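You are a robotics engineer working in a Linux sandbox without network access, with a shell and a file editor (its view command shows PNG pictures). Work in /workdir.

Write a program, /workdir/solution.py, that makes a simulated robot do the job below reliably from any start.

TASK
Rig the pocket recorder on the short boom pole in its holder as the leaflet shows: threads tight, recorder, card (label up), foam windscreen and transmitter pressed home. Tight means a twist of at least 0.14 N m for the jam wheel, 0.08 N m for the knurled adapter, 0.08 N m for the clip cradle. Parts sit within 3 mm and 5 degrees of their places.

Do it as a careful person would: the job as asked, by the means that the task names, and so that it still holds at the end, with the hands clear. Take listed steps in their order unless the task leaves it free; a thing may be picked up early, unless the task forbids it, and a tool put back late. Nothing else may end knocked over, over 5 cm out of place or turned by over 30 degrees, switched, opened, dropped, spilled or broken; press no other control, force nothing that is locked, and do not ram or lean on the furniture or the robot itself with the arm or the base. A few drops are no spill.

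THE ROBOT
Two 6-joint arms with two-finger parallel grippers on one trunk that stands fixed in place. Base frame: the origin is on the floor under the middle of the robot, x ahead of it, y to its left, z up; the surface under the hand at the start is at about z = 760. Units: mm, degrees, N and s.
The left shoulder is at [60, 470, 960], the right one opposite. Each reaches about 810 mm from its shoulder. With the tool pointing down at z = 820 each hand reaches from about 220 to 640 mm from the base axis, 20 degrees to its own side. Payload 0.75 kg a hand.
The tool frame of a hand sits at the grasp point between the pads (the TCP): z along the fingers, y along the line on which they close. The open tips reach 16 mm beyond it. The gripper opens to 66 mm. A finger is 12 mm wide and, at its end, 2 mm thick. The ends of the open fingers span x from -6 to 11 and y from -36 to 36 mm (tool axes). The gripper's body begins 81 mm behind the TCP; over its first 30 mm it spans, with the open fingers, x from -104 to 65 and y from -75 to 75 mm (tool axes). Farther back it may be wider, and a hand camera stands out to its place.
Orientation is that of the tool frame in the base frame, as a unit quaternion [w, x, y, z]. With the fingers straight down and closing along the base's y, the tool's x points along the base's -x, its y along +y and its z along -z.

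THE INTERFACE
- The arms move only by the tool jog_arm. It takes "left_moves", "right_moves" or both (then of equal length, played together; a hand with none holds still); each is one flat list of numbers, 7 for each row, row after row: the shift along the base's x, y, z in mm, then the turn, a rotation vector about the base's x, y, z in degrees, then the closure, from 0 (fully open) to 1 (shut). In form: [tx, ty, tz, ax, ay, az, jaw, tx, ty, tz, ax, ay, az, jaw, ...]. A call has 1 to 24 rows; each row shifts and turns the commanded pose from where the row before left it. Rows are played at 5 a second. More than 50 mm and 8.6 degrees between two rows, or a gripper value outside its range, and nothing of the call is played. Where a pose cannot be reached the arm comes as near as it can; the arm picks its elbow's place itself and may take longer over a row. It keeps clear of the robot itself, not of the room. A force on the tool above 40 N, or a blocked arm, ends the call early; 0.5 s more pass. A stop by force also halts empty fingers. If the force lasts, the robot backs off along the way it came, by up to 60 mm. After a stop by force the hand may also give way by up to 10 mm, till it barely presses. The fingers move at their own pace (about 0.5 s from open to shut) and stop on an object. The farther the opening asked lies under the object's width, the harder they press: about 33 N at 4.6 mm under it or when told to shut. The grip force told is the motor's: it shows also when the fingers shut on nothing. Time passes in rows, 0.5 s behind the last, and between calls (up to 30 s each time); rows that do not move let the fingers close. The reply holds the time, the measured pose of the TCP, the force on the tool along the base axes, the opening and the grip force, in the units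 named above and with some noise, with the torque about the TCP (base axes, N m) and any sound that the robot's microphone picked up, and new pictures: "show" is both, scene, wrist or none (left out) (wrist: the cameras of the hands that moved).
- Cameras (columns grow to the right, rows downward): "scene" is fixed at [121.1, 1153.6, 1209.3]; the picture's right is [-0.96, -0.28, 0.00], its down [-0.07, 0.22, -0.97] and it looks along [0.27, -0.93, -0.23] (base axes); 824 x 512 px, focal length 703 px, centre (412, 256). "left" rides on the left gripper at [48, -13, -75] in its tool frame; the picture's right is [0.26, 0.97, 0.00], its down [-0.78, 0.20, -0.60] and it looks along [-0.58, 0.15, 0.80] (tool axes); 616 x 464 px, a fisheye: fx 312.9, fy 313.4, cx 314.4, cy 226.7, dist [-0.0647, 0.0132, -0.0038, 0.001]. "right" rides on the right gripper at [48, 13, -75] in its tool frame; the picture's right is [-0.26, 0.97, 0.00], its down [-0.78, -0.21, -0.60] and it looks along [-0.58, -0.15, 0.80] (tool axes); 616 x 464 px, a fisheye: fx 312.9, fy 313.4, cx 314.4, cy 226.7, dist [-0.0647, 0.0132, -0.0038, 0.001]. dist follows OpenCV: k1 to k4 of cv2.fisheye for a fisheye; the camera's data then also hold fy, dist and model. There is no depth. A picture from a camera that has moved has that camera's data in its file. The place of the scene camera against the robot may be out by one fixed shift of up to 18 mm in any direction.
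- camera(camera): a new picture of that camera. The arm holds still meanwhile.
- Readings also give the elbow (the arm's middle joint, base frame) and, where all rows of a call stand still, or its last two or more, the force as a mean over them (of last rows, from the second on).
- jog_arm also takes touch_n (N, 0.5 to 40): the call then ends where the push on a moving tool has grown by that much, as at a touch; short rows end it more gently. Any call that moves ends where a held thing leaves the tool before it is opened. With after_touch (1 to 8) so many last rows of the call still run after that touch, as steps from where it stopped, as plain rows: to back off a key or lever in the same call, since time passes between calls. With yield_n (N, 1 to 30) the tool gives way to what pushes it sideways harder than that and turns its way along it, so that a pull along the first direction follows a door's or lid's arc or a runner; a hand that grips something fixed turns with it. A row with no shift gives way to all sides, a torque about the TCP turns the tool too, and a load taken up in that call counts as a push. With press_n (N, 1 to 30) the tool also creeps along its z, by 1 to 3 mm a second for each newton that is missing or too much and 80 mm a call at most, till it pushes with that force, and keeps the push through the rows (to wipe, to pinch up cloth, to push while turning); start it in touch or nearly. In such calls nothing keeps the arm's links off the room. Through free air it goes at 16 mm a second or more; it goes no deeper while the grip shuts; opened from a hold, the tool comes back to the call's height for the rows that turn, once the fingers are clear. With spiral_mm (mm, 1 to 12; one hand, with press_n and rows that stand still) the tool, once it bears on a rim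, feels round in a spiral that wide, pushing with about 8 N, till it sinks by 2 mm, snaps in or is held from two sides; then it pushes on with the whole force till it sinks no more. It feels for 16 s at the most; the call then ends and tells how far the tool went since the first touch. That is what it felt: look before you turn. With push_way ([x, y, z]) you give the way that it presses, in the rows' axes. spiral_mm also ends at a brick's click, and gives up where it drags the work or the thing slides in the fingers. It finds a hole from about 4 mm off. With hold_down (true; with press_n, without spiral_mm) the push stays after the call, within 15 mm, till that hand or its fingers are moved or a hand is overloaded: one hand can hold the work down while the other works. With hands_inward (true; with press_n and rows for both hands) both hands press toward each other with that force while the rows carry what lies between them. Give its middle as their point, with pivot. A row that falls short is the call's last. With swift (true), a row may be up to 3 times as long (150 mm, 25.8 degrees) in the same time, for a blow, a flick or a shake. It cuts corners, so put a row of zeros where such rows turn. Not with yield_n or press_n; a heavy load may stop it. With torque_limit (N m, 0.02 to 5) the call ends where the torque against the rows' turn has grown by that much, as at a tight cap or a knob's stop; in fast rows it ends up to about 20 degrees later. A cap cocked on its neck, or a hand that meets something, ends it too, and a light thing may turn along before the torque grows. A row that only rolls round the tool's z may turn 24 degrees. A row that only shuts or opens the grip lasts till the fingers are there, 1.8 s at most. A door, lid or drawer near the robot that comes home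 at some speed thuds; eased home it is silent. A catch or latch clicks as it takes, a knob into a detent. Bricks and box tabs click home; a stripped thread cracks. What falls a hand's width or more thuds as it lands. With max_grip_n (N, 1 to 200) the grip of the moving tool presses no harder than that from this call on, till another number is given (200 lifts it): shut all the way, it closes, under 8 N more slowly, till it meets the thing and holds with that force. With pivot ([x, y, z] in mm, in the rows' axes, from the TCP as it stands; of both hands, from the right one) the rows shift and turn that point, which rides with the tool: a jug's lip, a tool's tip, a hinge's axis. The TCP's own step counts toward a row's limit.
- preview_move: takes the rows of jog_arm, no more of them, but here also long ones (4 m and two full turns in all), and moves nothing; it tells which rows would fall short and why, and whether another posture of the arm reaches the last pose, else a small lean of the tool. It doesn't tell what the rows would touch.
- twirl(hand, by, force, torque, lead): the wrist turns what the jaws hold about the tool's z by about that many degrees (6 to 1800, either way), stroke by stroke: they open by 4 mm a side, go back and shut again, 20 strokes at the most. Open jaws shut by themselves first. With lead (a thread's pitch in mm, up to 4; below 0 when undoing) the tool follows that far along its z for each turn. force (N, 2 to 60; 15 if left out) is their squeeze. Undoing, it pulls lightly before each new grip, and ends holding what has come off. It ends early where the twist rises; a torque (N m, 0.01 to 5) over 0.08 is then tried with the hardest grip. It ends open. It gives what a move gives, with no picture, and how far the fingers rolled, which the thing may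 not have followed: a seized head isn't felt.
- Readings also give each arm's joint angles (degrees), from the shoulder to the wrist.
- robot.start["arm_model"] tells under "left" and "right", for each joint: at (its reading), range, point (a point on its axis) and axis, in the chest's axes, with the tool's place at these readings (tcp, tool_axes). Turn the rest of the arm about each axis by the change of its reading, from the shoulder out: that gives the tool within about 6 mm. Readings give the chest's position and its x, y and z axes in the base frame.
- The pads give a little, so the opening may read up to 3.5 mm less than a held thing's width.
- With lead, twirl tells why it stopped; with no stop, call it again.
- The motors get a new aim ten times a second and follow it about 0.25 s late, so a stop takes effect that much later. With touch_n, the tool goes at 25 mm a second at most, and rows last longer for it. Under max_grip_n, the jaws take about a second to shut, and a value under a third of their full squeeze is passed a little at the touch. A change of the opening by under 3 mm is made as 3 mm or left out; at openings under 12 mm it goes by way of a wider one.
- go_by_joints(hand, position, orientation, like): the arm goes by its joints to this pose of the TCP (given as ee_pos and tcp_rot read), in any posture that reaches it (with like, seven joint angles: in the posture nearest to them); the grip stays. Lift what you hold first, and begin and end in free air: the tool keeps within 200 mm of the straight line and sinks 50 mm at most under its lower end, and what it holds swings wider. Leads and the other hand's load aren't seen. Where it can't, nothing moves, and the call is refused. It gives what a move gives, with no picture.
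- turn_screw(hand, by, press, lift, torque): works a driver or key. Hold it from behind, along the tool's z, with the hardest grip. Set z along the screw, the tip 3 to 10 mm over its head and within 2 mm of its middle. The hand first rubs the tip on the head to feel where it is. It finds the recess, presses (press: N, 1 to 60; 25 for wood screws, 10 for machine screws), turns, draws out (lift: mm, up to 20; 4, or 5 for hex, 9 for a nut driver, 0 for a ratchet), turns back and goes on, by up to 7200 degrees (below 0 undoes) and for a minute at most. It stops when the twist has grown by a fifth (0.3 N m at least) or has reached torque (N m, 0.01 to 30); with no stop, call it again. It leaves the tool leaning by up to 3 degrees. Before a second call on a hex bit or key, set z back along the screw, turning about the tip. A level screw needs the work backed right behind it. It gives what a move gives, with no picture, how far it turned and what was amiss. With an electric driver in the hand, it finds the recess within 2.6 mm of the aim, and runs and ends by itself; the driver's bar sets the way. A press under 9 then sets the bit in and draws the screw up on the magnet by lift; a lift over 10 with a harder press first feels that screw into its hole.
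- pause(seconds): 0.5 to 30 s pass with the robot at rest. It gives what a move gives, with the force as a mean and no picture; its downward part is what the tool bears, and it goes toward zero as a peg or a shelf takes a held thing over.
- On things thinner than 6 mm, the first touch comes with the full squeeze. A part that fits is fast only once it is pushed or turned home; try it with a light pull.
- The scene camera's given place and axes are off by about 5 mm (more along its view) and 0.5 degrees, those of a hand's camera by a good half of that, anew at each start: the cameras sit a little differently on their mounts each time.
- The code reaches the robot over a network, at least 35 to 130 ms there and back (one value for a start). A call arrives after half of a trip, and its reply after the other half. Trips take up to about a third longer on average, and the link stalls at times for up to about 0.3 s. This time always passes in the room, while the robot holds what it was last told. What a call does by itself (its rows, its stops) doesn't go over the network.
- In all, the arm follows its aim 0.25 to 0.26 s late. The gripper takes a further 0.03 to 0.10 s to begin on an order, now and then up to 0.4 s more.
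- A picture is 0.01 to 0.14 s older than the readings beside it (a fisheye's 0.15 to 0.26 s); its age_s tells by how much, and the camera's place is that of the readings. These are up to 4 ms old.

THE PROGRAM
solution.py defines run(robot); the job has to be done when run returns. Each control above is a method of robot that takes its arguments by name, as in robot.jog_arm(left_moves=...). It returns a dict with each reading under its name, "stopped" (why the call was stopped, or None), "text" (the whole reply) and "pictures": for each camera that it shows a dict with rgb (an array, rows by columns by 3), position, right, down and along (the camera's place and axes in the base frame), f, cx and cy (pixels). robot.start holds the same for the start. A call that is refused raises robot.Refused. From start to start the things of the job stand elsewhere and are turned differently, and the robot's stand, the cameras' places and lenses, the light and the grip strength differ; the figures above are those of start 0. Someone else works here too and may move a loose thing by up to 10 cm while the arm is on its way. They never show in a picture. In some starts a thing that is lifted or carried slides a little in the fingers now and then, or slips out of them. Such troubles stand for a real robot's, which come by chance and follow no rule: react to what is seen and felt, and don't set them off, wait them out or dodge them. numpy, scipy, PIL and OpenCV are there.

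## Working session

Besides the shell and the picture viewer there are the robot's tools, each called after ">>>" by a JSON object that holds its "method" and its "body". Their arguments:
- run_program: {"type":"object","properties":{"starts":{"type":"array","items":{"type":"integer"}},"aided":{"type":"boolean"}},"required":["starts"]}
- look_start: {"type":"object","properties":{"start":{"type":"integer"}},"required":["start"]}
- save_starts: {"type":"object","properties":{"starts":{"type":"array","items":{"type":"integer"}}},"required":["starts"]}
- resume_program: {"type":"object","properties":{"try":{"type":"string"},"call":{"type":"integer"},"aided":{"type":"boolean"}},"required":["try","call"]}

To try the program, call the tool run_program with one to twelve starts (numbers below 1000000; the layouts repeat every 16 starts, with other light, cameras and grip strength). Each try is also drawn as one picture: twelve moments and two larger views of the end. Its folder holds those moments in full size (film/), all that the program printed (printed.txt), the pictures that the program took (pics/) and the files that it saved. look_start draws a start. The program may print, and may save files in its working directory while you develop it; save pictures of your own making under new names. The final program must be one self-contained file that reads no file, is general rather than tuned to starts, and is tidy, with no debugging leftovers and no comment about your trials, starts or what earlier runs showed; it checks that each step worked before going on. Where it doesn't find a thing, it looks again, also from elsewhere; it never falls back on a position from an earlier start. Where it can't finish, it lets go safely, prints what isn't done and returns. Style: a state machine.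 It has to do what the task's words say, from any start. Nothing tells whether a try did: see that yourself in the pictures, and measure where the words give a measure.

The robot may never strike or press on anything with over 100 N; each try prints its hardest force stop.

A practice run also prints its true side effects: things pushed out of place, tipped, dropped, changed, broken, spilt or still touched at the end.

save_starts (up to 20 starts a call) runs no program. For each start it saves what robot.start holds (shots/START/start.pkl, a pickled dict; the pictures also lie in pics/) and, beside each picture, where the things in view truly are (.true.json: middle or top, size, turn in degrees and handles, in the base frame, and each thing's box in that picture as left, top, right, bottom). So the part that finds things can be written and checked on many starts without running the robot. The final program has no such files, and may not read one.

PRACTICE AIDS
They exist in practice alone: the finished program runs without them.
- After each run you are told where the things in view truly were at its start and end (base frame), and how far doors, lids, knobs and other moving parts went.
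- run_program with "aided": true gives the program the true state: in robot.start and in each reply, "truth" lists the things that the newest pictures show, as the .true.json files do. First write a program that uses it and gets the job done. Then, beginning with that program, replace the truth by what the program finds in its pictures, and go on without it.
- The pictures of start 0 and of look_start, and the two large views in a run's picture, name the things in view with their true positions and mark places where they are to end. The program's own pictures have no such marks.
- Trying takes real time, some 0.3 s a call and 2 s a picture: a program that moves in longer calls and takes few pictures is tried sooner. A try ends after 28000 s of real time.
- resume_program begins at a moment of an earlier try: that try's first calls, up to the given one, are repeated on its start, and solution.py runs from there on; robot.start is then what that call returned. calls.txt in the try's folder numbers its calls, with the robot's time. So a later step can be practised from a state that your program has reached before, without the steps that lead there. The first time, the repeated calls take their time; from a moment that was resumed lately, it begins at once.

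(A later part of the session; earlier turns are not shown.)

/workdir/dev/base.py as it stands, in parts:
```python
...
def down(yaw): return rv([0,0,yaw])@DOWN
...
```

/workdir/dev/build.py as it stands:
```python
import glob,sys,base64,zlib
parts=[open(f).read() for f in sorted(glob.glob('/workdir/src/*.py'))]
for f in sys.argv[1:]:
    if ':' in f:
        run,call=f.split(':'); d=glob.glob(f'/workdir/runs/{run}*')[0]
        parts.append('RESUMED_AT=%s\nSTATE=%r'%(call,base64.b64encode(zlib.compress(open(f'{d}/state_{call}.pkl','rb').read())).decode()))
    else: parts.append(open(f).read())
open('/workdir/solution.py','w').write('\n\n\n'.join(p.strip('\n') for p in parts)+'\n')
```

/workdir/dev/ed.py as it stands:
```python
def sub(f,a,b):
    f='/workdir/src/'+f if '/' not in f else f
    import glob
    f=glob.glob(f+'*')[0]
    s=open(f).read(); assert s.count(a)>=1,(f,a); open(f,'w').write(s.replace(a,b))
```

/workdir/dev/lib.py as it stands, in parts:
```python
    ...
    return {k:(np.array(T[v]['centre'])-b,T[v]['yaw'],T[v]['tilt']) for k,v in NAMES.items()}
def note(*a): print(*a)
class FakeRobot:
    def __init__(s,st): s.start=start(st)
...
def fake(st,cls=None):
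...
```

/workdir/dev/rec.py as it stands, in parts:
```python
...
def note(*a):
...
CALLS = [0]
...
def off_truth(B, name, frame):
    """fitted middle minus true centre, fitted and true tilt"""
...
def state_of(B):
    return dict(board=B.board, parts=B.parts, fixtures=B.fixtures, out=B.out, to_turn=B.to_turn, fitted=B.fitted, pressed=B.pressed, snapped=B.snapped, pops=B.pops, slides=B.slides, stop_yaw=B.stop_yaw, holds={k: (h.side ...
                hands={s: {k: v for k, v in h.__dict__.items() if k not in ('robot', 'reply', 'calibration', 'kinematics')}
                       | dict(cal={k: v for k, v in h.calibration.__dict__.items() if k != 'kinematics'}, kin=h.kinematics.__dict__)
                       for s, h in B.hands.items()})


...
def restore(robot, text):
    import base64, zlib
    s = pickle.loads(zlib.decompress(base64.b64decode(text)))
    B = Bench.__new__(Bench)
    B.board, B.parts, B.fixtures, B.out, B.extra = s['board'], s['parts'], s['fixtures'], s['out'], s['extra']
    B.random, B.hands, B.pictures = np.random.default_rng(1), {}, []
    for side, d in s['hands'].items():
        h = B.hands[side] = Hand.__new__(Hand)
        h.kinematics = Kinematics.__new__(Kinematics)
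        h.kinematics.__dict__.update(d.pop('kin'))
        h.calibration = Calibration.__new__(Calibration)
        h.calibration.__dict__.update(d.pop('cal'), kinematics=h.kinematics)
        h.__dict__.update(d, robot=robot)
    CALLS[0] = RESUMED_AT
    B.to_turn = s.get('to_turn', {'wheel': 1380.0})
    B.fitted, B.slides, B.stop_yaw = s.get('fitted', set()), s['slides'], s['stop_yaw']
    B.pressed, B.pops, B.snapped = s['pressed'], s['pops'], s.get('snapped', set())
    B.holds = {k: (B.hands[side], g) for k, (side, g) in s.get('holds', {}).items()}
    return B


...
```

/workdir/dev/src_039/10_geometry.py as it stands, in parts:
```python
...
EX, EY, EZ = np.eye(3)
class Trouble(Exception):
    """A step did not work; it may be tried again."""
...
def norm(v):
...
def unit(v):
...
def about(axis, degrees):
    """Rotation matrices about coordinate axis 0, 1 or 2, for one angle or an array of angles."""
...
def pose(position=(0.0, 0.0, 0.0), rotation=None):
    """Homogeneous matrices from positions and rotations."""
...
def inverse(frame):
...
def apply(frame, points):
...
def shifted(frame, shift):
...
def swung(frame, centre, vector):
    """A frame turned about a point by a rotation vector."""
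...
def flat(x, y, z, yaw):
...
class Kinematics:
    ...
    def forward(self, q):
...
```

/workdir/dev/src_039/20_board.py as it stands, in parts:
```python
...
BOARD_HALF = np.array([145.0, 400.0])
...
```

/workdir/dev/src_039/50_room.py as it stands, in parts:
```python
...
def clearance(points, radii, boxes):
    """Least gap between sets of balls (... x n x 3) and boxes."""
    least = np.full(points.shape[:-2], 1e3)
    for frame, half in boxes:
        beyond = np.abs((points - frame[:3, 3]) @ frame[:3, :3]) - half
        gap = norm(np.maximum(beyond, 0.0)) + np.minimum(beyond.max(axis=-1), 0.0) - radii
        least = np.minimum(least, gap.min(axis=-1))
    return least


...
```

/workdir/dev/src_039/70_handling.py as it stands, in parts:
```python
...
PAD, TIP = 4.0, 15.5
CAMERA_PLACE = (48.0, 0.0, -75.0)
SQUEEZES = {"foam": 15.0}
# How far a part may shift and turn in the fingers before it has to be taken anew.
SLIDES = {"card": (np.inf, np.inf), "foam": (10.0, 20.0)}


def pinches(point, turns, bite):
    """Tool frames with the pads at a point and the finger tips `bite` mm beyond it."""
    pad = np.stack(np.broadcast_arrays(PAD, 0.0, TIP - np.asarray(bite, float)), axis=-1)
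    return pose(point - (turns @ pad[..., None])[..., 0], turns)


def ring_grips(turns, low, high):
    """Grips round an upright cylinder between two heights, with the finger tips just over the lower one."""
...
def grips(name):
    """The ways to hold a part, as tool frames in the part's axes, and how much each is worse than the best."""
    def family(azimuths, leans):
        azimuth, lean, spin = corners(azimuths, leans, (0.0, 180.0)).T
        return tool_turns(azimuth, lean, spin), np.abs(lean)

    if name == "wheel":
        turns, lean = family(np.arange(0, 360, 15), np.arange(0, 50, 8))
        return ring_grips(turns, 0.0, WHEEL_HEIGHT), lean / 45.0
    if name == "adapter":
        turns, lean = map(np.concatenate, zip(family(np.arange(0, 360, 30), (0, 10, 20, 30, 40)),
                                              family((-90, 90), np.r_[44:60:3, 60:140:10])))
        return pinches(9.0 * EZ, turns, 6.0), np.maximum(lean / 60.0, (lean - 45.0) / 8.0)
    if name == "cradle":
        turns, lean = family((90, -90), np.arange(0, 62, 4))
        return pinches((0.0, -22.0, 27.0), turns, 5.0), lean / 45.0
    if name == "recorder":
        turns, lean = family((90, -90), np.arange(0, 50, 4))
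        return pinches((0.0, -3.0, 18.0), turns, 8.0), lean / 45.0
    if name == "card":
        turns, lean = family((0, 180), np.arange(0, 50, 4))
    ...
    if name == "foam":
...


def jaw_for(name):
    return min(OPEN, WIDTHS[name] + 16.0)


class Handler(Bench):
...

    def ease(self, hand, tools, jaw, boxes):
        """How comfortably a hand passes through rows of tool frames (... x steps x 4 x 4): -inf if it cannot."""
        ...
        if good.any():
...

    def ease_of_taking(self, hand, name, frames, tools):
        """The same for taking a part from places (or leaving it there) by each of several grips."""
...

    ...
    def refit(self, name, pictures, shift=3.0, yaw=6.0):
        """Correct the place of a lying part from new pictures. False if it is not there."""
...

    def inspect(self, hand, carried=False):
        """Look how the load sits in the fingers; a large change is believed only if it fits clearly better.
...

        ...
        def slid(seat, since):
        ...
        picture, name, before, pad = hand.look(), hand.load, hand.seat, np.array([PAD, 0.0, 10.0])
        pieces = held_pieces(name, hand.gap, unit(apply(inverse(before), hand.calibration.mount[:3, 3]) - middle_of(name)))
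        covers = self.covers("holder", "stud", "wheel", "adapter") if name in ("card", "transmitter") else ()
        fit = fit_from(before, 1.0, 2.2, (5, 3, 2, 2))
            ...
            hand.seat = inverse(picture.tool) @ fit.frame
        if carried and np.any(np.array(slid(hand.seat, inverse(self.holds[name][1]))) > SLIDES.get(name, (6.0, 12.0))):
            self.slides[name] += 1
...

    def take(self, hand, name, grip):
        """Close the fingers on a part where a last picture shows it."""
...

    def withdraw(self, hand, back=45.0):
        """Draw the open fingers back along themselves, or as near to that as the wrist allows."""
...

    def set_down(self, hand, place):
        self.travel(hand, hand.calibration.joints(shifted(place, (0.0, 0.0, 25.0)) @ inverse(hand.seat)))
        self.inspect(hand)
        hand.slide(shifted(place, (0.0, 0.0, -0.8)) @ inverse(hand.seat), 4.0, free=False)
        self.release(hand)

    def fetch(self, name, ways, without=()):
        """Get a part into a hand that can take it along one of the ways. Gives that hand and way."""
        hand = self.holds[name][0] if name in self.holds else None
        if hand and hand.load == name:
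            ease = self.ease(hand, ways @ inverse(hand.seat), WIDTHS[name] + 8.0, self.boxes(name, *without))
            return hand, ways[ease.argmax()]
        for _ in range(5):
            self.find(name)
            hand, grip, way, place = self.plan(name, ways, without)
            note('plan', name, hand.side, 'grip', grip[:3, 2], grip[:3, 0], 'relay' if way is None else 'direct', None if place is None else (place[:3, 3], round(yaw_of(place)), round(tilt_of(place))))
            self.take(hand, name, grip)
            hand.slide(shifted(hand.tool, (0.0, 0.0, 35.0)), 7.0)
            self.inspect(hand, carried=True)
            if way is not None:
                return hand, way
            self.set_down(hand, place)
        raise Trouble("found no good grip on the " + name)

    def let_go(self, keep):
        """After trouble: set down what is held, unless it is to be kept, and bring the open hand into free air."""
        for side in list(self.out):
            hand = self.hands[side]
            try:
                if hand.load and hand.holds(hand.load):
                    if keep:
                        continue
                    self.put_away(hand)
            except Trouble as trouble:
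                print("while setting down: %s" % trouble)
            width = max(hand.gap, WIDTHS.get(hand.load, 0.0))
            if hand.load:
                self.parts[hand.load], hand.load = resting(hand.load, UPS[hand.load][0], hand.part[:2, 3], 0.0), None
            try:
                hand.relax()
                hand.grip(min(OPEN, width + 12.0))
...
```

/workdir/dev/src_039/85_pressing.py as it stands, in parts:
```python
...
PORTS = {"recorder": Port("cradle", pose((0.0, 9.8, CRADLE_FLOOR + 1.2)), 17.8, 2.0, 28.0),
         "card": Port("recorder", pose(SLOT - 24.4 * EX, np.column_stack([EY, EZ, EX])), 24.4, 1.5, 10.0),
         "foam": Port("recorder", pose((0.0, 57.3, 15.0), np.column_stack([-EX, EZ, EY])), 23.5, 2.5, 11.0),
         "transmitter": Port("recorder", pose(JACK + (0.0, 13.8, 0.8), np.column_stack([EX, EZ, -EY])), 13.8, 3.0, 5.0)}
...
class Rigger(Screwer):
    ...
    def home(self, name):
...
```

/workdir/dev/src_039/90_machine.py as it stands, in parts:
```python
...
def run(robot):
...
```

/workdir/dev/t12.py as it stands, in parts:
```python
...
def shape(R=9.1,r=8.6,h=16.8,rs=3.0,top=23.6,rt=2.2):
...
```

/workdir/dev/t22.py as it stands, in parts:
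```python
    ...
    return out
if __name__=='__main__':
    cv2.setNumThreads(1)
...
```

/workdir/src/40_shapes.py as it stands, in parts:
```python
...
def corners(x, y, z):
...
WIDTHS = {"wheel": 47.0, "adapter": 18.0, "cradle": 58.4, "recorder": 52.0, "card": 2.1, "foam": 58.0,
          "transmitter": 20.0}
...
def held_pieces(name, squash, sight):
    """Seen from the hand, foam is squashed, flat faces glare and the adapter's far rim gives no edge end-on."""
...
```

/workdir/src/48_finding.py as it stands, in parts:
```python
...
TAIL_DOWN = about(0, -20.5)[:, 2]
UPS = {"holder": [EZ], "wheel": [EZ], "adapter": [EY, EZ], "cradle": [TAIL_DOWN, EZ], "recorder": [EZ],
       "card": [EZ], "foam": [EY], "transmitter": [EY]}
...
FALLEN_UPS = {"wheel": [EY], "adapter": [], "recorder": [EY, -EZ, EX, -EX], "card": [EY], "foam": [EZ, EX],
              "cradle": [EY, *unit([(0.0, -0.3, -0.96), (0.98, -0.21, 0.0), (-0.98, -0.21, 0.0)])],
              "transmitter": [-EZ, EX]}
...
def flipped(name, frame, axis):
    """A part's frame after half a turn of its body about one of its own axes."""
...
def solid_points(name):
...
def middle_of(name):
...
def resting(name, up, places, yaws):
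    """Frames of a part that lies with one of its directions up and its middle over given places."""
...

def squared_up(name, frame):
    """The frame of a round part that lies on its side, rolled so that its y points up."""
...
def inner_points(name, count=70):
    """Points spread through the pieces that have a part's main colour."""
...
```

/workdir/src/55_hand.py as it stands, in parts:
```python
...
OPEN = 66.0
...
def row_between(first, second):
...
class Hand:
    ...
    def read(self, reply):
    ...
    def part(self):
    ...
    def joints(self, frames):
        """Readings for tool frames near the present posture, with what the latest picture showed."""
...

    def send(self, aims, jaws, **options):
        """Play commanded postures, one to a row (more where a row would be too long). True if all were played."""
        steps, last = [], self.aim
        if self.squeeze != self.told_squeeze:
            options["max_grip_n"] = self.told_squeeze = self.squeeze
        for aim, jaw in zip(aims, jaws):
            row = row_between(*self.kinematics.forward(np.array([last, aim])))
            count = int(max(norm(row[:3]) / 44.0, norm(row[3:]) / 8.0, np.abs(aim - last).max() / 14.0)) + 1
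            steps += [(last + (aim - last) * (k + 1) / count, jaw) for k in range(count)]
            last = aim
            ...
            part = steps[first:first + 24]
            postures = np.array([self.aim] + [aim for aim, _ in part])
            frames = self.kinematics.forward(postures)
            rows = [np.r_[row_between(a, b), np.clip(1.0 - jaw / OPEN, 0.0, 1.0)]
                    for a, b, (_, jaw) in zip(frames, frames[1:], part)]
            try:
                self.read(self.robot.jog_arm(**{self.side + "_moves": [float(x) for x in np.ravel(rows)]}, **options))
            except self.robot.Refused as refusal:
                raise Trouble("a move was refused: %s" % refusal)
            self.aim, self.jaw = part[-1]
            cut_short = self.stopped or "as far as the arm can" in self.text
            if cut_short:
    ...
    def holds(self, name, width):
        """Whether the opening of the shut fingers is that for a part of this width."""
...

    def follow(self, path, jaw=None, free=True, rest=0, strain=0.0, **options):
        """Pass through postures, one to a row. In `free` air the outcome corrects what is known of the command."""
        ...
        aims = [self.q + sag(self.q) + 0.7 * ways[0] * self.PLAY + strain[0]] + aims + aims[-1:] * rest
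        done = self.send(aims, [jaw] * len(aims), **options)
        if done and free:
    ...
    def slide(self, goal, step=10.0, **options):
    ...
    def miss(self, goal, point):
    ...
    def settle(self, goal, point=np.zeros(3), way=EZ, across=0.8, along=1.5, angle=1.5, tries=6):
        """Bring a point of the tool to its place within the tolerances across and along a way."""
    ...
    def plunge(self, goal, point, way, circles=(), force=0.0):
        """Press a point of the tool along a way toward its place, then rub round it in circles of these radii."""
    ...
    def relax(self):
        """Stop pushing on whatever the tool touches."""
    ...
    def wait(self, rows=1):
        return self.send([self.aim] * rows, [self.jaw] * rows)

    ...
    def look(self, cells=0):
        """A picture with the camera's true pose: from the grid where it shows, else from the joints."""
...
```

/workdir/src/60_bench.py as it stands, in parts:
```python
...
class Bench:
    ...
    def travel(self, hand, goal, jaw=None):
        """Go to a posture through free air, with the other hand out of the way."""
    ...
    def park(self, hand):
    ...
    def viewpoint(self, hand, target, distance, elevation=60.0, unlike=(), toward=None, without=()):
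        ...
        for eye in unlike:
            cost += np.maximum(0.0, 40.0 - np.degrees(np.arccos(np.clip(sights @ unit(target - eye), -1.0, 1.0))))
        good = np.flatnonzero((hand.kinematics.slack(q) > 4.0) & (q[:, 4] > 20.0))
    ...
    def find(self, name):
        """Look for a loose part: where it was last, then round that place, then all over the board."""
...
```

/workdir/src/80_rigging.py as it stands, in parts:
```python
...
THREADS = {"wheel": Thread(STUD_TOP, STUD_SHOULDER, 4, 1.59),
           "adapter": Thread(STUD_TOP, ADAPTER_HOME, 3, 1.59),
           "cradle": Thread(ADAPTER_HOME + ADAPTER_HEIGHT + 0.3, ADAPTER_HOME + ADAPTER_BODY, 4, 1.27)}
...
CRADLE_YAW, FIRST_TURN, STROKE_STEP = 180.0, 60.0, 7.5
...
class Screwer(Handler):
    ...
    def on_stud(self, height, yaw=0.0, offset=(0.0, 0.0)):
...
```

```bash
cd /workdir/dev; cat > e.py <<'E'
from ed import sub
sub('55','def send(self, aims, jaws, **options):','def send(self, aims, jaw):')
sub('55','''        steps, last = [], self.aim
        if self.squeeze != self.told_squeeze:
            options["max_grip_n"] = self.told_squeeze = self.squeeze
        for aim, jaw in zip(aims, jaws):''','''        steps, last = [], self.aim
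        for aim in aims:''')
sub('55','steps += [(last + (aim - last) * (k + 1) / count, jaw) for k in range(count)]','steps += [last + (aim - last) * (k + 1) / count for k in range(count)]')
sub('55','''            postures = np.array([self.aim] + [aim for aim, _ in part])
            frames = self.kinematics.forward(postures)
            rows = [np.r_[row_between(a, b), np.clip(1.0 - jaw / OPEN, 0.0, 1.0)]
                    for a, b, (_, jaw) in zip(frames, frames[1:], part)]
            try:
                self.read(self.robot.jog_arm(**{self.side + "_moves": [float(x) for x in np.ravel(rows)]}, **options))
''','''            frames = self.kinematics.forward(np.array([self.aim] + part))
            rows = [np.r_[row_between(a, b), np.clip(1.0 - jaw / OPEN, 0.0, 1.0)] for a, b in zip(frames, frames[1:])]
            order = {self.side + "_moves": np.ravel(rows).tolist()}
            if self.squeeze != self.told_squeeze:
                order["max_grip_n"] = self.squeeze
            try:
                self.read(self.robot.jog_arm(**order))
''')
sub('55','            self.aim, self.jaw = part[-1]\n','            self.aim, self.jaw, self.told_squeeze = part[-1], jaw, self.squeeze\n')
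sub('55','rest=0, strain=0.0, **options):','rest=0, strain=0.0):')
sub('55','done = self.send(aims, [jaw] * len(aims), **options)','done = self.send(aims, jaw)')
sub('55','return self.send([self.aim] * rows, [self.jaw] * rows)','return self.send([self.aim] * rows, self.jaw)')
sub('60','cost += np.maximum(0.0, 40.0 -','cost += 1.3 * np.maximum(0.0, 40.0 -')

s=open('/workdir/src/70_handling.py').read()
a=s.index('def jaw_for'); b=s.index('    def ease(self')
s=s[:a]+'''def turning_grips(name):
    """More ways to hold a part that has fallen, good only for laying it down anew: (tool frames, width) for each."""
    families = []
    for point, axis, width in PINCH_POINTS[name]:
        sense, angle, _ = corners((1, -1), np.arange(0, 360, 6), (0,)).T
        turns = np.roll(np.eye(3), axis - 1, axis=0) @ about(2, 90.0 - 90.0 * sense) @ about(1, angle)
        if name == "card":
            turns = turns[np.abs(turns[:, 1, 2]) > 0.7]
        families.append((pinches(point, turns, -2.0 - 4.0 * np.abs(turns[:, 1, 0]) if name == "card" else 4.0), width))
    return families


def jaw_for(width):
    return min(OPEN, width + 16.0)


class Handler(Bench):
    def __init__(self, robot):
        super().__init__(robot)
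        self.holds, self.slides = {}, dict.fromkeys(WIDTHS, 0)

'''+s[b:]
a=s.index('    def ease_of_taking'); b=s.index('    def inspect')
s=s[:a]+'''    def ease_of_taking(self, hand, name, frames, tools, width):
        """The same for taking a part from places (or leaving it there) by each of several grips.
        The fingers close as level as the part lies; only the card may be taken from above and below."""
        at = frames[..., None, :, :] @ tools
        steps = np.stack([at @ pose((0.0, 0.0, -50.0)), at, shifted(at, (0.0, 0.0, 35.0))], axis=-3)
        ease = self.ease(hand, steps, jaw_for(width), self.boxes(name, *("recorder",) * (name == "card")))
        askew = norm(frames[..., None, 2, :3] - np.array(UPS[name] + FALLEN_UPS[name] + [-EY, -EX])).min(axis=-1)
        level = (np.abs(at[..., 2, 1]) < 0.1 + askew[..., None]) | (name == "card")
        return np.where(level, ease - (1.0 + at[..., 2, 2]), -np.inf)

    def free_places(self, name, count):
        """Frames in which a part could be left, and how much each is worse for standing it on end.
        The card is left on the recorder, where its end sticks out."""
        if name == "card":
            shelves = [swung(SHELF, apply(SHELF, middle_of(name)), yaw * EZ) for yaw in (0.0, 8.0, -8.0)]
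            return self.parts["recorder"] @ np.array(shelves + [flipped(name, shelf, EZ) for shelf in shelves]), np.zeros(6)
        ups = UPS[name][:1 + (name == "adapter")] + FALLEN_UPS[name][:name in self.upset and name != "wheel"]
        places, costs = [], []
        for index, up in enumerate(ups):
            frames = resting(name, up, self.random.uniform(-1.0, 1.0, (1200, 2)) * BOARD_HALF,
                             self.random.uniform(-180.0, 180.0, 1200))
            points = apply(frames, inner_points(name))
            room = np.minimum(clearance(points, 0.0, self.boxes(name)[1:]),
                              20.0 + (BOARD_HALF - np.abs(points[..., :2])).min(axis=(1, 2)))
            best = np.argsort(-np.minimum(room, 30.0), kind="stable")[:count // len(ups)]
            best = best[room[best] > min(24.0, room.max() - 8.0)]
            places, costs = places + [frames[best]], costs + [np.full(len(best), 2.0 * index * (name != "adapter"))]
        return np.concatenate(places), np.concatenate(costs)

    def plan(self, name, ways, without=()):
        """How to get a part along one of several ways (frames x steps): (hand, grip, width, way, None) if one grip
        will do, else (hand, grip, width, None, place) to set it down first."""
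        def best_of(ease, count):
            return np.argsort(-ease)[:min(count, np.isfinite(ease).sum())]

        (tools, cost), width, here = grips(name), WIDTHS[name], self.parts[name]
        boxes = self.boxes(name, *without)
        at_goal, best = {}, (-np.inf, None)
        for side, hand in self.hands.items():
            at_goal[side] = self.ease(hand, ways[None] @ tools[:, None, None], width + 8.0, boxes) - cost[:, None]
            total = at_goal[side] + self.ease_of_taking(hand, name, here, tools, width)[:, None]
            grip, way = np.unravel_index(total.argmax(), total.shape)
            if total[grip, way] > best[0]:
                best = (total[grip, way], (hand, tools[grip], width, ways[way], None))
        if best[0] > 3.5 or (name == "card" and best[1]):
            return best[1]
        places, costs = self.free_places(name, 260)
        onward = np.full(len(places), -np.inf)
        for side, hand in self.hands.items():
            useful = best_of(at_goal[side].max(axis=1), 60)
            ease = self.ease_of_taking(hand, name, places, tools[useful], width) + at_goal[side].max(axis=1)[useful]
            onward = np.maximum(onward, ease.max(axis=1, initial=-np.inf))
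        central = -0.01 * norm(places[:, :3, 3] - places[onward.argmax(), :3, 3]) * np.isfinite(onward).any()
        worth = np.where(np.isfinite(onward), onward - 1.8 - costs, central - 20.0 - 3.0 * costs)
        for hand in self.hands.values():
            for tools, width in [(grips(name)[0], WIDTHS[name])] + turning_grips(name) * (name in self.upset):
                taking = self.ease_of_taking(hand, name, here, tools, width)
                useful = best_of(taking, 60)
                if len(useful):
                    ease = self.ease_of_taking(hand, name, places, tools[useful], width) + taking[useful]
                    total = worth[:, None] + 0.25 * (ease - 6.0)
                    place, grip = np.unravel_index(total.argmax(), total.shape)
                    if total[place, grip] > best[0]:
                        best = (total[place, grip], (hand, tools[useful[grip]], width, None, places[place]))
        if best[1] is None:
            raise Trouble("no grip reaches the " + name)
        return best[1]

'''+s[b:]
a=s.index('    def take(self'); b=s.index('    def withdraw')
s=s[:a]+'''    def take(self, hand, name, grip, width):
        """Close the fingers on a part where a last picture shows it."""
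        self.travel(hand, hand.calibration.joints(self.parts[name] @ grip @ pose((0.0, 0.0, -50.0))), OPEN)
        if not self.refit(name, [hand.look()]):
            raise Trouble("the %s is no longer where it was" % name)
        goal, pad = self.parts[name] @ grip, np.array([PAD, 0.0, TIP - 5.0])
        near = goal @ pose((0.0, 0.0, -22.0))
        hand.slide(near, jaw=jaw_for(width))
        hand.settle(near, pad, goal[:3, 1], across=3.0, along=1.2)
        hand.slide(goal, 5.0)
        hand.settle(goal, pad, EZ, across=1.6, along=1.0)
        note('take', name, hand.miss(goal, pad), hand.force)
        if norm(hand.miss(goal, pad)[:3]) > 5.0:
            raise Trouble("the fingers did not get round the " + name)
        by_edges = name == "card" and width > WIDTHS[name]
        for _ in range(2 * by_edges):
            hand.plunge(shifted(goal, -4.5 * EZ), pad, -EZ, force=0.5)
        hand.grip(0.0, 6.0 if by_edges else 15.0 if name == "foam" else 200.0)
        if not hand.holds(name, width):
            raise Trouble("the fingers missed the " + name)
        hand.load, hand.width, hand.taken_from = name, width, self.parts.pop(name)
        hand.seat = inverse(hand.tool) @ hand.taken_from
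        hand.seat[1, 3] = inverse(grip)[1, 3]
        hand.meant_seat = hand.seat if by_edges else inverse(grip)

    def release(self, hand):
        name = hand.load
        hand.relax()
        self.parts[name], hand.load = squared_up(name, hand.part), None
        hand.grip(min(OPEN, hand.width + 12.0))
        self.withdraw(hand)

'''+s[b:]
a=s.index('    def set_down'); 
s=s[:a]+'''    def set_down(self, hand, place):
        def over(height):
            return shifted(place, height * EZ) @ inverse(hand.seat)

        self.travel(hand, hand.calibration.joints(over(25.0)))
        self.inspect(hand)
        hand.slide(over(7.0), 5.0)
        hand.settle(over(5.0), np.array([PAD, 0.0, TIP]), across=0.8, tries=3)
        hand.slide(over(-0.8), 3.0, free=False)
        self.release(hand)

    def fetch(self, name, ways, without=()):
        """Get a part into a hand that can take it along one of the ways. Gives that hand and way."""
        for hand in self.hands.values():
            if hand.load == name and name in self.holds:
                ease = self.ease(hand, ways @ inverse(hand.seat), WIDTHS[name] + 8.0, self.boxes(name, *without))
                return hand, ways[ease.argmax()]
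            if hand.load:
                self.put_away(hand)
        self.holds.pop(name, None)
        for _ in range(6):
            self.find(name)
            hand, grip, width, way, place = self.plan(name, ways, without)
            note('plan', name, hand.side, 'grip', grip[:3, 2], grip[:3, 0], width, 'relay' if way is None else 'direct', None if place is None else (place[:3, 3], place[2, :3]))
            self.take(hand, name, grip, width)
            if way is not None:
                self.holds[name] = hand, grip
            hand.slide(shifted(hand.tool, (0.0, 0.0, 35.0)), 7.0)
            self.inspect(hand, carried=True)
            if way is not None:
                return hand, way
            self.set_down(hand, place)
        raise Trouble("found no good grip on the " + name)

    def put_away(self, hand):
        """Set the load down close by, as near to its resting attitude as the hand can bring it, or where it was."""
        def lowest(frames):
            return apply(frames, solid_points(name))[..., 2].min(axis=1)

        name, best = hand.load, (-np.inf, None)
        free, costs = self.free_places(name, 300)
        if name != "card":
            free, costs = np.concatenate([free, [hand.taken_from]]), np.r_[costs, 4.0]
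        for angle in (0.0, 12.0, -12.0, 25.0, -25.0, 40.0, -40.0)[:1 if name == "card" else None]:
            places = free @ swung(np.eye(4), middle_of(name), angle * hand.seat[1, :3])
            places[:, 2, 3] += lowest(free) - lowest(places)
            ease = self.ease_of_taking(hand, name, places, inverse(hand.seat)[None], hand.width)[:, 0]
            score = ease - costs - 0.004 * norm(places[:, :3, 3] - hand.part[:3, 3]) - abs(angle) / 8.0
            best = max(best, (score.max(), places[score.argmax()]), key=lambda option: option[0])
        self.set_down(hand, shifted(hand.taken_from, 4.0 * EZ) if best[1] is None else best[1])

    def let_go(self, keep):
        """After trouble: set down what is held, unless it is to be kept, and bring the open hand into free air."""
        for side in list(self.out):
            hand = self.hands[side]
            try:
                if hand.load and hand.holds(hand.load, hand.width):
                    if keep:
                        continue
                    self.put_away(hand)
            except Trouble as trouble:
                print("while setting down: %s" % trouble)
            if hand.load:
                self.parts[hand.load], hand.load = resting(hand.load, UPS[hand.load][0], hand.part[:2, 3], 0.0), None
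            try:
                hand.relax()
                hand.grip(min(OPEN, hand.gap + 12.0))
                self.withdraw(hand)
                hand.grip(OPEN)
            except Trouble as trouble:
                print("while letting go: %s" % trouble)

    def clear_hands(self):
        for side in list(self.out):
            try:
                self.park(self.hands[side])
            except Trouble:
                self.withdraw(self.hands[side], 60.0)
'''
open('/workdir/src/70_handling.py','w').write(s)
sub('70','''SQUEEZES = {"foam": 15.0}
''','')
sub('70','''SLIDES = {"card": (np.inf, np.inf), "foam": (10.0, 20.0)}
''','''SLIDES = {"card": (np.inf, np.inf), "foam": (10.0, 20.0)}
# Where a fallen part can be pinched, along which of its axes, and how wide it is there.
PINCH_POINTS = {"wheel": [((0, 0, 4.6), 0, 47.0)], "adapter": [],
                "cradle": [((0, -30, 27), 0, 58.4), ((0, 0, 9.7), 2, 19.5)],
                "recorder": [((0, 8, 15), 0, 52.0), ((0, 8, 15.1), 2, 30.2)],
                "card": [((0, 0, z), 0, 24.0) for z in (16, 9, 26)] + [((x, 0, 16), 2, 32.0) for x in (0, -6)],
                "foam": [((0, 0, 24), 0, 58.0), ((0, 0, 24), 1, 42.6)],
                "transmitter": [((0, 0, 31), 0, 20.0), ((0, 0, 31), 1, 16.2)]}
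SHELF = pose((3.0, 27.5, 31.5), np.column_stack([EY, EZ, EX]))
''')
sub('70','''        pieces = held_pieces(name, hand.gap, unit(apply(inverse(before), hand.calibration.mount[:3, 3]) - middle_of(name)))
''','''        squash = max(0.0, 1.0 - (hand.gap + 1.4) / hand.width) * before[1, :3] ** 2
        pieces = held_pieces(name, squash, unit(apply(inverse(before), hand.calibration.mount[:3, 3]) - middle_of(name)))
''')
sub('70','slid(hand.seat, inverse(self.holds[name][1]))','slid(hand.seat, hand.meant_seat)')
sub('85','self.take(hand, name, grip)','self.take(hand, name, grip, WIDTHS[name])')
sub('90','''        except Trouble as trouble:
            print("%s: %s" % (state, trouble))
            note('TROUBLE', CALLS[0], state, trouble)
            failures[state] += 1
''','''        except (Trouble, ArithmeticError, LookupError, ValueError, cv2.error) as trouble:
            print("%s: %s" % (state, trouble))
            note('TROUBLE', CALLS[0], state, trouble, '' if isinstance(trouble, Trouble) else 'Error ' + traceback.format_exc())
            failures[state] += 1
            rigger.upset.update(arguments)
''')
sub('/workdir/dev/rec.py','pops=B.pops,','pops=B.pops, upset=B.upset,')
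sub('/workdir/dev/rec.py',"    B.holds = {k:","    B.upset = s.get('upset', set())\n    B.holds = {k:")
sub('/workdir/dev/lib.py',"def note(*a): print(*a)","def note(*a): print(*a)\ndef off_truth(*a): return ''")
E
python e.py; grep -n "release(\|jaw_for\|SQUEEZES" /workdir/src/*.py; cat > t4.py <<'E'
from lib import *
import sys
def rigged(st,upto):
    B=fake(st,Rigger); order=['wheel','adapter','cradle','recorder','card','foam','transmitter']
    for n in order[:order.index(upto)]:
        B.parts[n]=B.on_stud(THREADS[n].home,180) if n in THREADS else B.home(n)
    return B
def ways_of(B,name):
    if name in THREADS:
        thread=THREADS[name]
        steps = ((thread.rim + 25.0, 0.0), (thread.rim, 0.0), (thread.entry, FIRST_TURN / 2), (thread.entry, FIRST_TURN))
        yaws = [CRADLE_YAW] if name == "cradle" else np.arange(0.0, 360.0, 15.0)
        return np.array([[B.on_stud(z, yaw - turned) for z, turned in steps] for yaw in yaws]),()
    return np.array([[B.home(name) @ pose(out * EZ) for out in (PORTS[name].depth + 22.0, PORTS[name].depth, 0.0)]]),(PORTS[name].host,'cradle')
def chain(B,name):
    ways,without=ways_of(B,name); out=[]; t=time.time()
    for k in range(5):
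        try: hand,grip,width,way,place=B.plan(name,ways,without)
        except Trouble as e: out.append('FAIL'); break
        out.append('%s%d%s'%(hand.side[0],width,'!' if way is not None else '>'+str(place[2,:3].round().astype(int)).replace(' ','')))
        if way is not None: break
        B.parts[name]=squared_up(name,place)
    return ' '.join(out)+' (%.0fs)'%(time.time()-t)
if __name__=='__main__':
    rng=np.random.default_rng(0)
    for st in (0,1,2,3,4,7,8,9,10,12):
        out=[]
        for up in (EY,-EY):
            for k in range(2):
                B=rigged(st,'card'); B.upset.add('card'); p=B.parts['card'][:2,3]+(42,rng.uniform(-10,30))
                B.parts['card']=resting('card',up,p,rng.uniform(0,360)); out.append(chain(B,'card'))
        print(st,' | '.join(out))
E
python t4.py
```

```text
/workdir/src/70_handling.py:74:def jaw_for(width):
/workdir/src/70_handling.py:104:        ease = self.ease(hand, steps, jaw_for(width), self.boxes(name, *("recorder",) * (name == "card")))
/workdir/src/70_handling.py:216:        hand.slide(near, jaw=jaw_for(width))
/workdir/src/70_handling.py:234:    def release(self, hand):
/workdir/src/70_handling.py:258:        self.release(hand)
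/workdir/src/80_rigging.py:109:                    self.release(hand)
/workdir/src/85_pressing.py:234:                self.release(hand)
0 r24>[010] r2! (0s) | r24>[010] r2! (0s) | r24>[0-10] r2! (0s) | r24>[0-10] r2! (0s)
1 r32>[010] r2! (0s) | r32>[010] r2! (0s) | r24>[0-10] r2! (0s) | r24>[0-10] r2! (0s)
2 r24>[010] r2! (0s) | r24>[010] r2! (0s) | r24>[0-10] r2! (0s) | r32>[0-10] r2! (0s)
3 r24>[010] r2! (0s) | r24>[010] r2! (0s) | r24>[0-10] r2! (0s) | r24>[0-10] r2! (0s)
4 r24>[010] r2! (0s) | r24>[010] r2! (0s) | r24>[0-10] r2! (0s) | r32>[0-10] r2! (0s)
7 r24>[010] r2! (0s) | r24>[010] r2! (0s) | r24>[0-10] r2! (0s) | r24>[0-10] r2! (0s)
8 r32>[010] l2! (0s) | r32>[010] l2! (0s) | l24>[0-10] l2! (0s) | FAIL (0s)
9 r24>[010] r2! (0s) | r24>[010] r2! (0s) | r24>[0-10] r2! (0s) | r24>[0-10] r2! (0s)
10 r24>[010] r2! (0s) | r24>[010] r2! (0s) | r24>[0-10] r2! (0s) | r24>[0-10] r2! (0s)
12 r32>[010] r2! (0s) | r24>[010] r2! (0s) | r32>[0-10] r2! (0s) | r24>[0-10] r2! (0s)
```

```bash
cd /workdir/dev; cat > e.py <<'E'
from ed import sub
s=open('/workdir/src/70_handling.py').read()
a=s.index('    def free_places'); b=s.index('    def plan(')
s=s[:a]+'''    def free_places(self, name, count):
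        """Frames in which a part could be left, and how much each is worse than the best."""
        ups, places, costs = SPARE_UPS[name][:2 if name in self.upset or name == "adapter" else 1], [], []
        for up in ups:
            frames = resting(name, up, self.random.uniform(-1.0, 1.0, (1200, 2)) * BOARD_HALF,
                             self.random.uniform(-180.0, 180.0, 1200))
            points = apply(frames, inner_points(name))
            room = np.minimum(clearance(points, 0.0, self.boxes(name)[1:]),
                              20.0 + (BOARD_HALF - np.abs(points[..., :2])).min(axis=(1, 2)))
            best = np.argsort(-np.minimum(room, 30.0), kind="stable")[:count // len(ups)]
            places += list(frames[best[room[best] > min(24.0, room.max() - 8.0)]])
            costs += [2.0 * (norm(up - np.array(UPS[name])).min() > 0.1)] * (len(places) - len(costs))
        if name == "card":
            shelves = [swung(SHELF, apply(SHELF, middle_of(name)), yaw * EZ) for yaw in (0.0, 8.0, -8.0)]
            places += list(self.parts["recorder"] @ np.array(shelves + [flipped(name, shelf, EZ) for shelf in shelves]))
            costs += [0.0, 0.5, 0.5] * 2
        return np.array(places), np.array(costs)

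'''+s[b:]
open('/workdir/src/70_handling.py','w').write(s)
sub('70','''SHELF = pose(''','''# What points up when a part is left on the board: as a rule, and on the way from one side to another.
SPARE_UPS = {"wheel": [EZ], "adapter": [EY, EZ], "cradle": [TAIL_DOWN, EY], "recorder": [EZ, EY], "card": [EY, -EY],
             "foam": [EY, EZ], "transmitter": [EY, -EZ]}
# A card that lies flat is laid on the recorder with its end sticking out, to be taken by its faces.
SHELF = pose(''')
E
python e.py; cat > t5.py <<'E'
from t4 import *
rng=np.random.default_rng(0)
out=[]
for k in range(10):
    B=rigged(8,'card'); B.upset.add('card'); p=B.parts['card'][:2,3]+(42,rng.uniform(-10,30))
    B.parts['card']=resting('card',[EY,-EY][k%2],p,rng.uniform(0,360)); out.append(chain(B,'card'))
print(' | '.join(out))
for name,ups in (('transmitter',(-EY,EX,-EZ)),('foam',(EX,EZ,-EZ)),('wheel',(EY,)),('cradle',FALLEN_UPS['cradle'][:3]),('recorder',(EY,-EZ,EX))):
  for st in (0,4,8,12):
    out=[]
    for up in ups:
        B=rigged(st,name); B.upset.add(name); p=apply(B.parts[name],middle_of(name))[:2]
        B.parts[name]=squared_up(name,resting(name,up,p,rng.uniform(0,360))); out.append(chain(B,name))
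    print(name,st,' | '.join(out),flush=True)
E
python t5.py
```

```text
r32>[010] l2! (3s) | r32>[0-10] l2! (4s) | r24>[010] r24>[010] r24>[010] l24>[010] l2! (10s) | r32>[0-10] l2! (3s) | r32>[010] l24>[010] l24>[010] r24>[010] r24>[010] (15s) | l24>[0-10] l2! (4s) | r24>[010] l2! (4s) | r32>[0-10] l32>[0-10] l2! (6s) | l24>[010] l2! (4s) | r32>[0-10] l32>[0-10] l2! (6s)
transmitter 0 r20>[00-1] r20>[010] l20! (5s) | FAIL (1s) | r20>[010] l20! (4s)
transmitter 4 FAIL (1s) | FAIL (1s) | r20>[00-1] r20! (2s)
transmitter 8 r20>[00-1] l20>[00-1] l20>[00-1] l20>[010] l20! (8s) | r16>[00-1] l20>[010] l20! (4s) | r20>[00-1] l20>[00-1] l20>[00-1] l20>[010] l20! (9s)
transmitter 12 r20>[00-1] r20! (2s) | r16>[00-1] r20! (3s) | r20>[00-1] r20! (4s)
foam 0 r42>[001] r58! (3s) | r58>[001] r58! (2s) | FAIL (2s)
foam 4 FAIL (2s) | r42>[001] r58! (3s) | r58>[010] r58! (3s)
foam 8 r42>[001] r58! (1s) | r58! (0s) | r58>[010] r58! (2s)
foam 12 FAIL (3s) | r42>[001] r58! (5s) | FAIL (3s)
wheel 0 FAIL (3s)
wheel 4 r47! (1s)
wheel 8 l47! (1s)
wheel 12 l47>[001] r47! (8s)
cradle 0 l58>[001] r58! (1s) | l58>[010] l58>[001] r58! (2s) | l19>[010] l58>[001] r58! (2s)
cradle 4 l58>[001] r58! (3s) | FAIL (1s) | l19>[010] r58>[001] r58! (5s)
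cradle 8 l58>[001] l58! (4s) | FAIL (1s) | l19>[010] l58>[001] l58! (4s)
cradle 12 l58>[001] r58! (3s) | FAIL (1s) | l19>[010] r58>[001] r58! (5s)
recorder 0 l52>[001] r52! (3s) | FAIL (1s) | l30>[010] r52! (1s)
recorder 4 r52! (0s) | FAIL (2s) | FAIL (2s)
recorder 8 r30>[010] r52>[001] l52! (5s) | r52>[010] l30>[010] l52>[001] l52! (8s) | r30>[010] r52>[001] l52! (5s)
recorder 12 r52! (0s) | r52>[010] r52! (3s) | r30>[010] r52! (3s)
```

```bash
cd /workdir/dev; cat > e.py <<'E'
from ed import sub
s=open('/workdir/src/70_handling.py').read()
a=s.index('    def ease_of_taking'); b=s.index('    def inspect(')
s=s[:a]+'''    def ease_of_taking(self, hand, name, frames, tools, width):
        """The same for taking a part from each of some places (or leaving it there) by each of some grips.
        The fingers come from above and close as level as the part lies; only the card's faces may be taken flat."""
        at = frames[:, None] @ tools
        askew = norm(frames[:, 2, :3] - nearest_up(name, frames))[:, None]
        usable = ((np.abs(at[..., 2, 1]) < 0.1 + askew) & (at[..., 2, 2] < -0.2)) | (width == WIDTHS["card"])
        at, ease = at[usable], np.full(usable.shape, -np.inf)
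        steps = np.stack([at @ pose((0.0, 0.0, -50.0)), at, shifted(at, (0.0, 0.0, 35.0))], axis=1)
        boxes = self.boxes(name, "recorder" if name == "card" else name)
        ease[usable] = self.ease(hand, steps, jaw_for(width), boxes) - (1.0 + at[:, 2, 2])
        return ease

    def free_places(self, name, lying):
        """Frames in which a part that was `lying` so could be left, and how much each is worse than the best."""
        ups, places, costs = UPS[name][:1 + (name == "adapter")] * (name != "card"), [], []
        if name in self.upset and name not in ("wheel", "adapter"):
            ups = np.unique(ups + ON_END.get(name, []) + [nearest_up(name, lying)], axis=0)
        for up in ups:
            frames = resting(name, up, self.random.uniform(-1.0, 1.0, (1200, 2)) * BOARD_HALF,
                             self.random.uniform(-180.0, 180.0, 1200))
            points = apply(frames, inner_points(name))
            room = np.minimum(clearance(points, 0.0, self.boxes(name)[1:]),
                              20.0 + (BOARD_HALF - np.abs(points[..., :2])).min(axis=(1, 2)))
            best = np.argsort(-np.minimum(room, 30.0), kind="stable")[:200]
            places += list(frames[best[room[best] > min(24.0, room.max() - 8.0)]])
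            costs += [1.0 * (norm(up - np.array(UPS[name])).min() > 0.1)] * (len(places) - len(costs))
        if name == "card":
            shelves = [swung(SHELF, apply(SHELF, middle_of(name)), yaw * EZ) for yaw in (0.0, 8.0, -8.0)]
            places += list(self.parts["recorder"] @ np.array(shelves + [flipped(name, shelf, EZ) for shelf in shelves]))
            costs += [0.0, 0.5, 0.5] * 2
        return np.array(places), np.array(costs)

    def plan(self, name, ways, without=()):
        """How to get a part along one of several ways (frames x steps): (hand, grip, width, way, None) if one grip
        will do, else (hand, grip, width, None, place) for the first of the places where it has to be set down."""
        (tools, cost), width, here = grips(name), WIDTHS[name], self.parts[name][None]
        boxes, at_goal, best = self.boxes(name, *without), {}, (-np.inf, None)
        for hand in self.hands.values():
            ease = self.ease(hand, ways[None] @ tools[:, None, None], width + 8.0, boxes) - cost[:, None]
            total, at_goal[hand] = ease + self.ease_of_taking(hand, name, here, tools, width).T, ease.max(axis=1)
            grip, way = np.unravel_index(total.argmax(), total.shape)
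            if total[grip, way] > best[0]:
                best = (total[grip, way], (hand, tools[grip], width, ways[way], None))
        if best[0] > 3.5 or (name == "card" and best[1]):
            return best[1]
        places, costs = self.free_places(name, here[0])
        families = [(tools, width)] + turning_grips(name) * (name in self.upset)
        tables = [(hand, *family, self.ease_of_taking(hand, name, np.concatenate([here, places]), *family))
                  for family in families for hand in self.hands.values()]
        worth = np.max([(ease[1:] + at_goal[hand]).max(axis=1) for hand, _, _, ease in tables[:2]], axis=0)
        for _ in range(4):
            for hand, tools, width, ease in tables:
                leaving = (worth - costs - 1.8)[:, None] + 0.25 * (ease[1:] - 3.0)
                total = leaving.max(axis=0) + 0.25 * (ease - 3.0)
                worth, grip = np.maximum(worth, total[1:].max(axis=1)), total[0].argmax()
                if total[0, grip] > best[0]:
                    best = (total[0, grip], (hand, tools[grip], width, None, places[leaving[:, grip].argmax()]))
        if best[1] is None:
            raise Trouble("no grip reaches the " + name)
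        return best[1]

'''+s[b:]
a=s.index('# What points up when a part is left'); b=s.index('# A card that lies flat')
s=s[:a]+'''# A part gets from one side to another by way of standing on its end.
ON_END = {"cradle": [EY], "recorder": [EY], "foam": [EZ], "transmitter": [-EZ]}
'''+s[b:]
open('/workdir/src/70_handling.py','w').write(s)
sub('70','''        free, costs = self.free_places(name, 300)
        if name != "card":
            free, costs = np.concatenate([free, [hand.taken_from]]), np.r_[costs, 4.0]
''','''        free, costs = self.free_places(name, hand.taken_from)
''')
sub('48','''def squared_up(''','''def nearest_up(name, frames):
    """Of the directions that can point up when a part is at rest, the one that most nearly does."""
    ups = np.array(UPS[name][:1] + FALLEN_UPS[name] + UPS[name][1:] if name != "card" else [EY])
    ups = np.vstack([ups, -ups])
    return ups[(frames[..., 2, :3] @ ups.T).argmax(axis=-1)]


def squared_up(''')
sub('48','''UPS[name][:1] + FALLEN_UPS[name] + UPS[name][1:] if name != "card" else [EY])''','''FALLEN_UPS[name] + UPS[name] * (name != "card"))''')
E
python e.py; python t5.py
```

```text
r32>[010] l2! (11s) | r32>[0-10] l2! (9s) | r24>[010] l24>[010] l2! (19s) | r32>[0-10] l2! (10s) | r24>[010] l24>[010] l2! (18s) | l24>[0-10] l2! (9s) | r24>[010] l2! (10s) | r24>[0-10] l24>[0-10] l2! (18s) | l24>[010] l2! (9s) | r24>[0-10] l24>[0-10] l2! (18s)
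transmitter 0 r20>[00-1] r20>[010] l20! (31s) | r16>[100] r16>[00-1] l20>[010] l20! (43s) | r20>[010] l20! (13s)
transmitter 4 r20>[0-10] l20>[00-1] l20>[010] l20! (57s) | r16>[100] l16>[00-1] l20>[010] l20! (49s) | r20>[00-1] l20>[010] l20! (28s)
transmitter 8 r20>[00-1] r20>[010] l20! (32s) | r16>[00-1] r20>[010] l20! (27s) | r20>[00-1] r20>[010] l20! (25s)
transmitter 12 r20>[00-1] r20! (21s) | r16>[00-1] r20! (17s) | r20>[00-1] r20! (13s)
foam 0 r42>[001] r58! (16s) | r58>[001] r58! (13s) | r42>[00-1] r58>[010] r58! (45s)
Still running in the background as job /tmp/bash_jobs.1000/2d94e23a9b60 (pid 9614).
```

```bash
kill -- -$(cat /tmp/bash_jobs.1000/2d94e23a9b60/pid); cd /workdir/dev; cat /tmp/bash_jobs.1000/2d94e23a9b60/stdout | tail -3; cat > t6.py <<'E'
from t4 import *
import cProfile,pstats
B=rigged(4,'transmitter'); name='transmitter'; B.upset.add(name); p=apply(B.parts[name],middle_of(name))[:2]
B.parts[name]=resting(name,-EY,p,30.); w=ways_of(B,name)
cProfile.run('B.plan(name,*w)','/tmp/p'); pstats.Stats('/tmp/p').sort_stats('cumtime').print_stats(12)
E
python t6.py | cut -c1-130 | tail -18; sed -n '/def joints/,/^    def [a-z]*(self/p' ../src/30*
```

```text
foam 0 r42>[001] r58! (16s) | r58>[001] r58! (13s) | r42>[00-1] r58>[010] r58! (45s)
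foam 4 r42>[100] r42>[001] r58! (38s) | r42>[001] r58! (15s) | r58>[010] r58! (25s)
foam 8 r42>[001] r58! (17s) | r58! (0s) | r58>[010] r58! (22s)
   Ordered by: cumulative time
   List reduced from 157 to 12 due to restriction <12>

   ncalls  tottime  percall  cumtime  percall filename:lineno(function)
        1    0.000    0.000   22.043   22.043 {built-in method builtins.exec}
        1    0.001    0.001   22.043   22.043 <string>:1(<module>)
        1    0.007    0.007   22.042   22.042 /workdir/src/70_handling.py:134(plan)
        8    0.050    0.006   21.353    2.669 /workdir/src/70_handling.py:102(ease_of_taking)
       10    0.025    0.003   21.276    2.128 /workdir/src/70_handling.py:86(ease)
       23    6.322    0.275   21.163    0.920 /workdir/src/50_room.py:47(clearance)
       20    0.013    0.001   20.868    1.043 /workdir/src/50_room.py:57(room_for)
     1883   13.633    0.007   13.633    0.007 {method 'reduce' of 'numpy.ufunc' objects}
      370    0.004    0.000    8.856    0.024 {method 'max' of 'numpy.ndarray' objects}
      335    0.023    0.000    4.739    0.014 /workdir/src/10_geometry.py:32(norm)


    def joints(self, frames):
        """The readings at which the tool truly has these frames (without the remainder)."""
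        q = self.kinematics.backward(shifted(frames, self.terms[:3]))
        return q - self.bend(q, self.terms)

    def add_sighting(self, q, camera, information):
        spread = np.linalg.inv(information + 1e-3 * np.eye(6))
        self.sightings.append((q, camera, np.linalg.cholesky(np.linalg.inv(spread + np.diag(self.SCATTER ** 2))).T))
        self.refit()
        modelled = self.modelled(q, self.terms) @ self.mount
        missed = small_steps(modelled, camera)
        share = np.diag(self.SCATTER ** 2) @ np.linalg.inv(spread + np.diag(self.SCATTER ** 2))
        self.latest = q, modelled[:3, 3], share @ missed

    def add_seat(self, mount, information):
        spread = np.linalg.inv(information + 1e-3 * np.eye(6)) + np.diag((self.SCATTER * [1, 1, 1, 3, 3, 3]) ** 2)
        self.seats.append((mount, np.linalg.cholesky(np.linalg.inv(spread)).T))
        self.refit()

    def seated(self, terms):
```

```bash
cd /workdir/dev; cat > e.py <<'E'
from ed import sub
sub('50','''    least = np.full(points.shape[:-2], 1e3)
    for frame, half in boxes:
        beyond = np.abs((points - frame[:3, 3]) @ frame[:3, :3]) - half
        gap = norm(np.maximum(beyond, 0.0)) + np.minimum(beyond.max(axis=-1), 0.0) - radii
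        least = np.minimum(least, gap.min(axis=-1))
    return least
''','''    columns = np.ascontiguousarray(points.reshape(-1, 3).T, np.float32)
    least = np.full(columns.shape[1], 1e3, np.float32)
    for frame, half in boxes:
        back = inverse(frame).astype(np.float32)
        beyond = np.abs(back[:3, :3] @ columns + back[:3, 3:]) - half[:, None].astype(np.float32)
        gap = np.sqrt((np.maximum(beyond, 0.0) ** 2).sum(axis=0)) + np.minimum(beyond.max(axis=0), 0.0)
        least = np.minimum(least, gap)
    return (least.reshape(points.shape[:-1]) - radii).min(axis=-1)
''')
E
python e.py; python t6.py | cut -c1-130 | tail -13 | head -6; sed -i "s/^out=\[\]$/out=[]/; s/for k in range(10):/for k in range(0):/; s/(('transmitter',(-EY,EX,-EZ)),('foam',(EX,EZ,-EZ)),/(/" t5.py; timeout 500 python t5.py
```

```text
        1    0.000    0.000    5.373    5.373 <string>:1(<module>)
        1    0.014    0.014    5.373    5.373 /workdir/src/70_handling.py:134(plan)
        8    0.059    0.007    5.243    0.655 /workdir/src/70_handling.py:102(ease_of_taking)
       10    0.040    0.004    5.138    0.514 /workdir/src/70_handling.py:86(ease)
       20    0.028    0.001    4.578    0.229 /workdir/src/50_room.py:59(room_for)
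       23    3.184    0.138    4.199    0.183 /workdir/src/50_room.py:47(clearance)

wheel 0 r47>[001] r47! (4s)
wheel 4 FAIL (7s)
wheel 8 l47! (0s)
wheel 12 r47! (0s)
cradle 0 l58>[001] r58! (2s) | l58>[010] r58>[001] r58! (4s) | l19>[010] l58>[001] r58! (4s)
cradle 4 l58>[010] r58>[001] r58! (4s) | l58>[00-1] r58>[010] r58>[001] r58! (6s) | l19>[010] r58>[001] r58! (5s)
cradle 8 l58>[001] l58! (2s) | l58>[010] l58>[001] l58! (5s) | l19>[010] l58>[001] l58! (6s)
cradle 12 r58>[001] r58! (2s) | l58>[00-1] r58>[010] r58>[001] r58! (8s) | l19>[010] r58>[001] r58! (5s)
recorder 0 r52! (0s) | l52>[010] r52! (2s) | r30>[010] r52! (1s)
recorder 4 r52>[010] r52! (2s) | r52>[010] r52! (3s) | r30>[010] r52! (2s)
recorder 8 r52>[001] l52! (2s) | r52>[010] l52>[001] l52! (3s) | r30>[010] l52>[001] l52! (4s)
recorder 12 r52>[010] r52! (3s) | r52>[010] r52! (3s) | r30>[010] r52! (4s)
```

```bash
cd /workdir/dev; python build.py rec.py x.py
```

```text
(no output)
```

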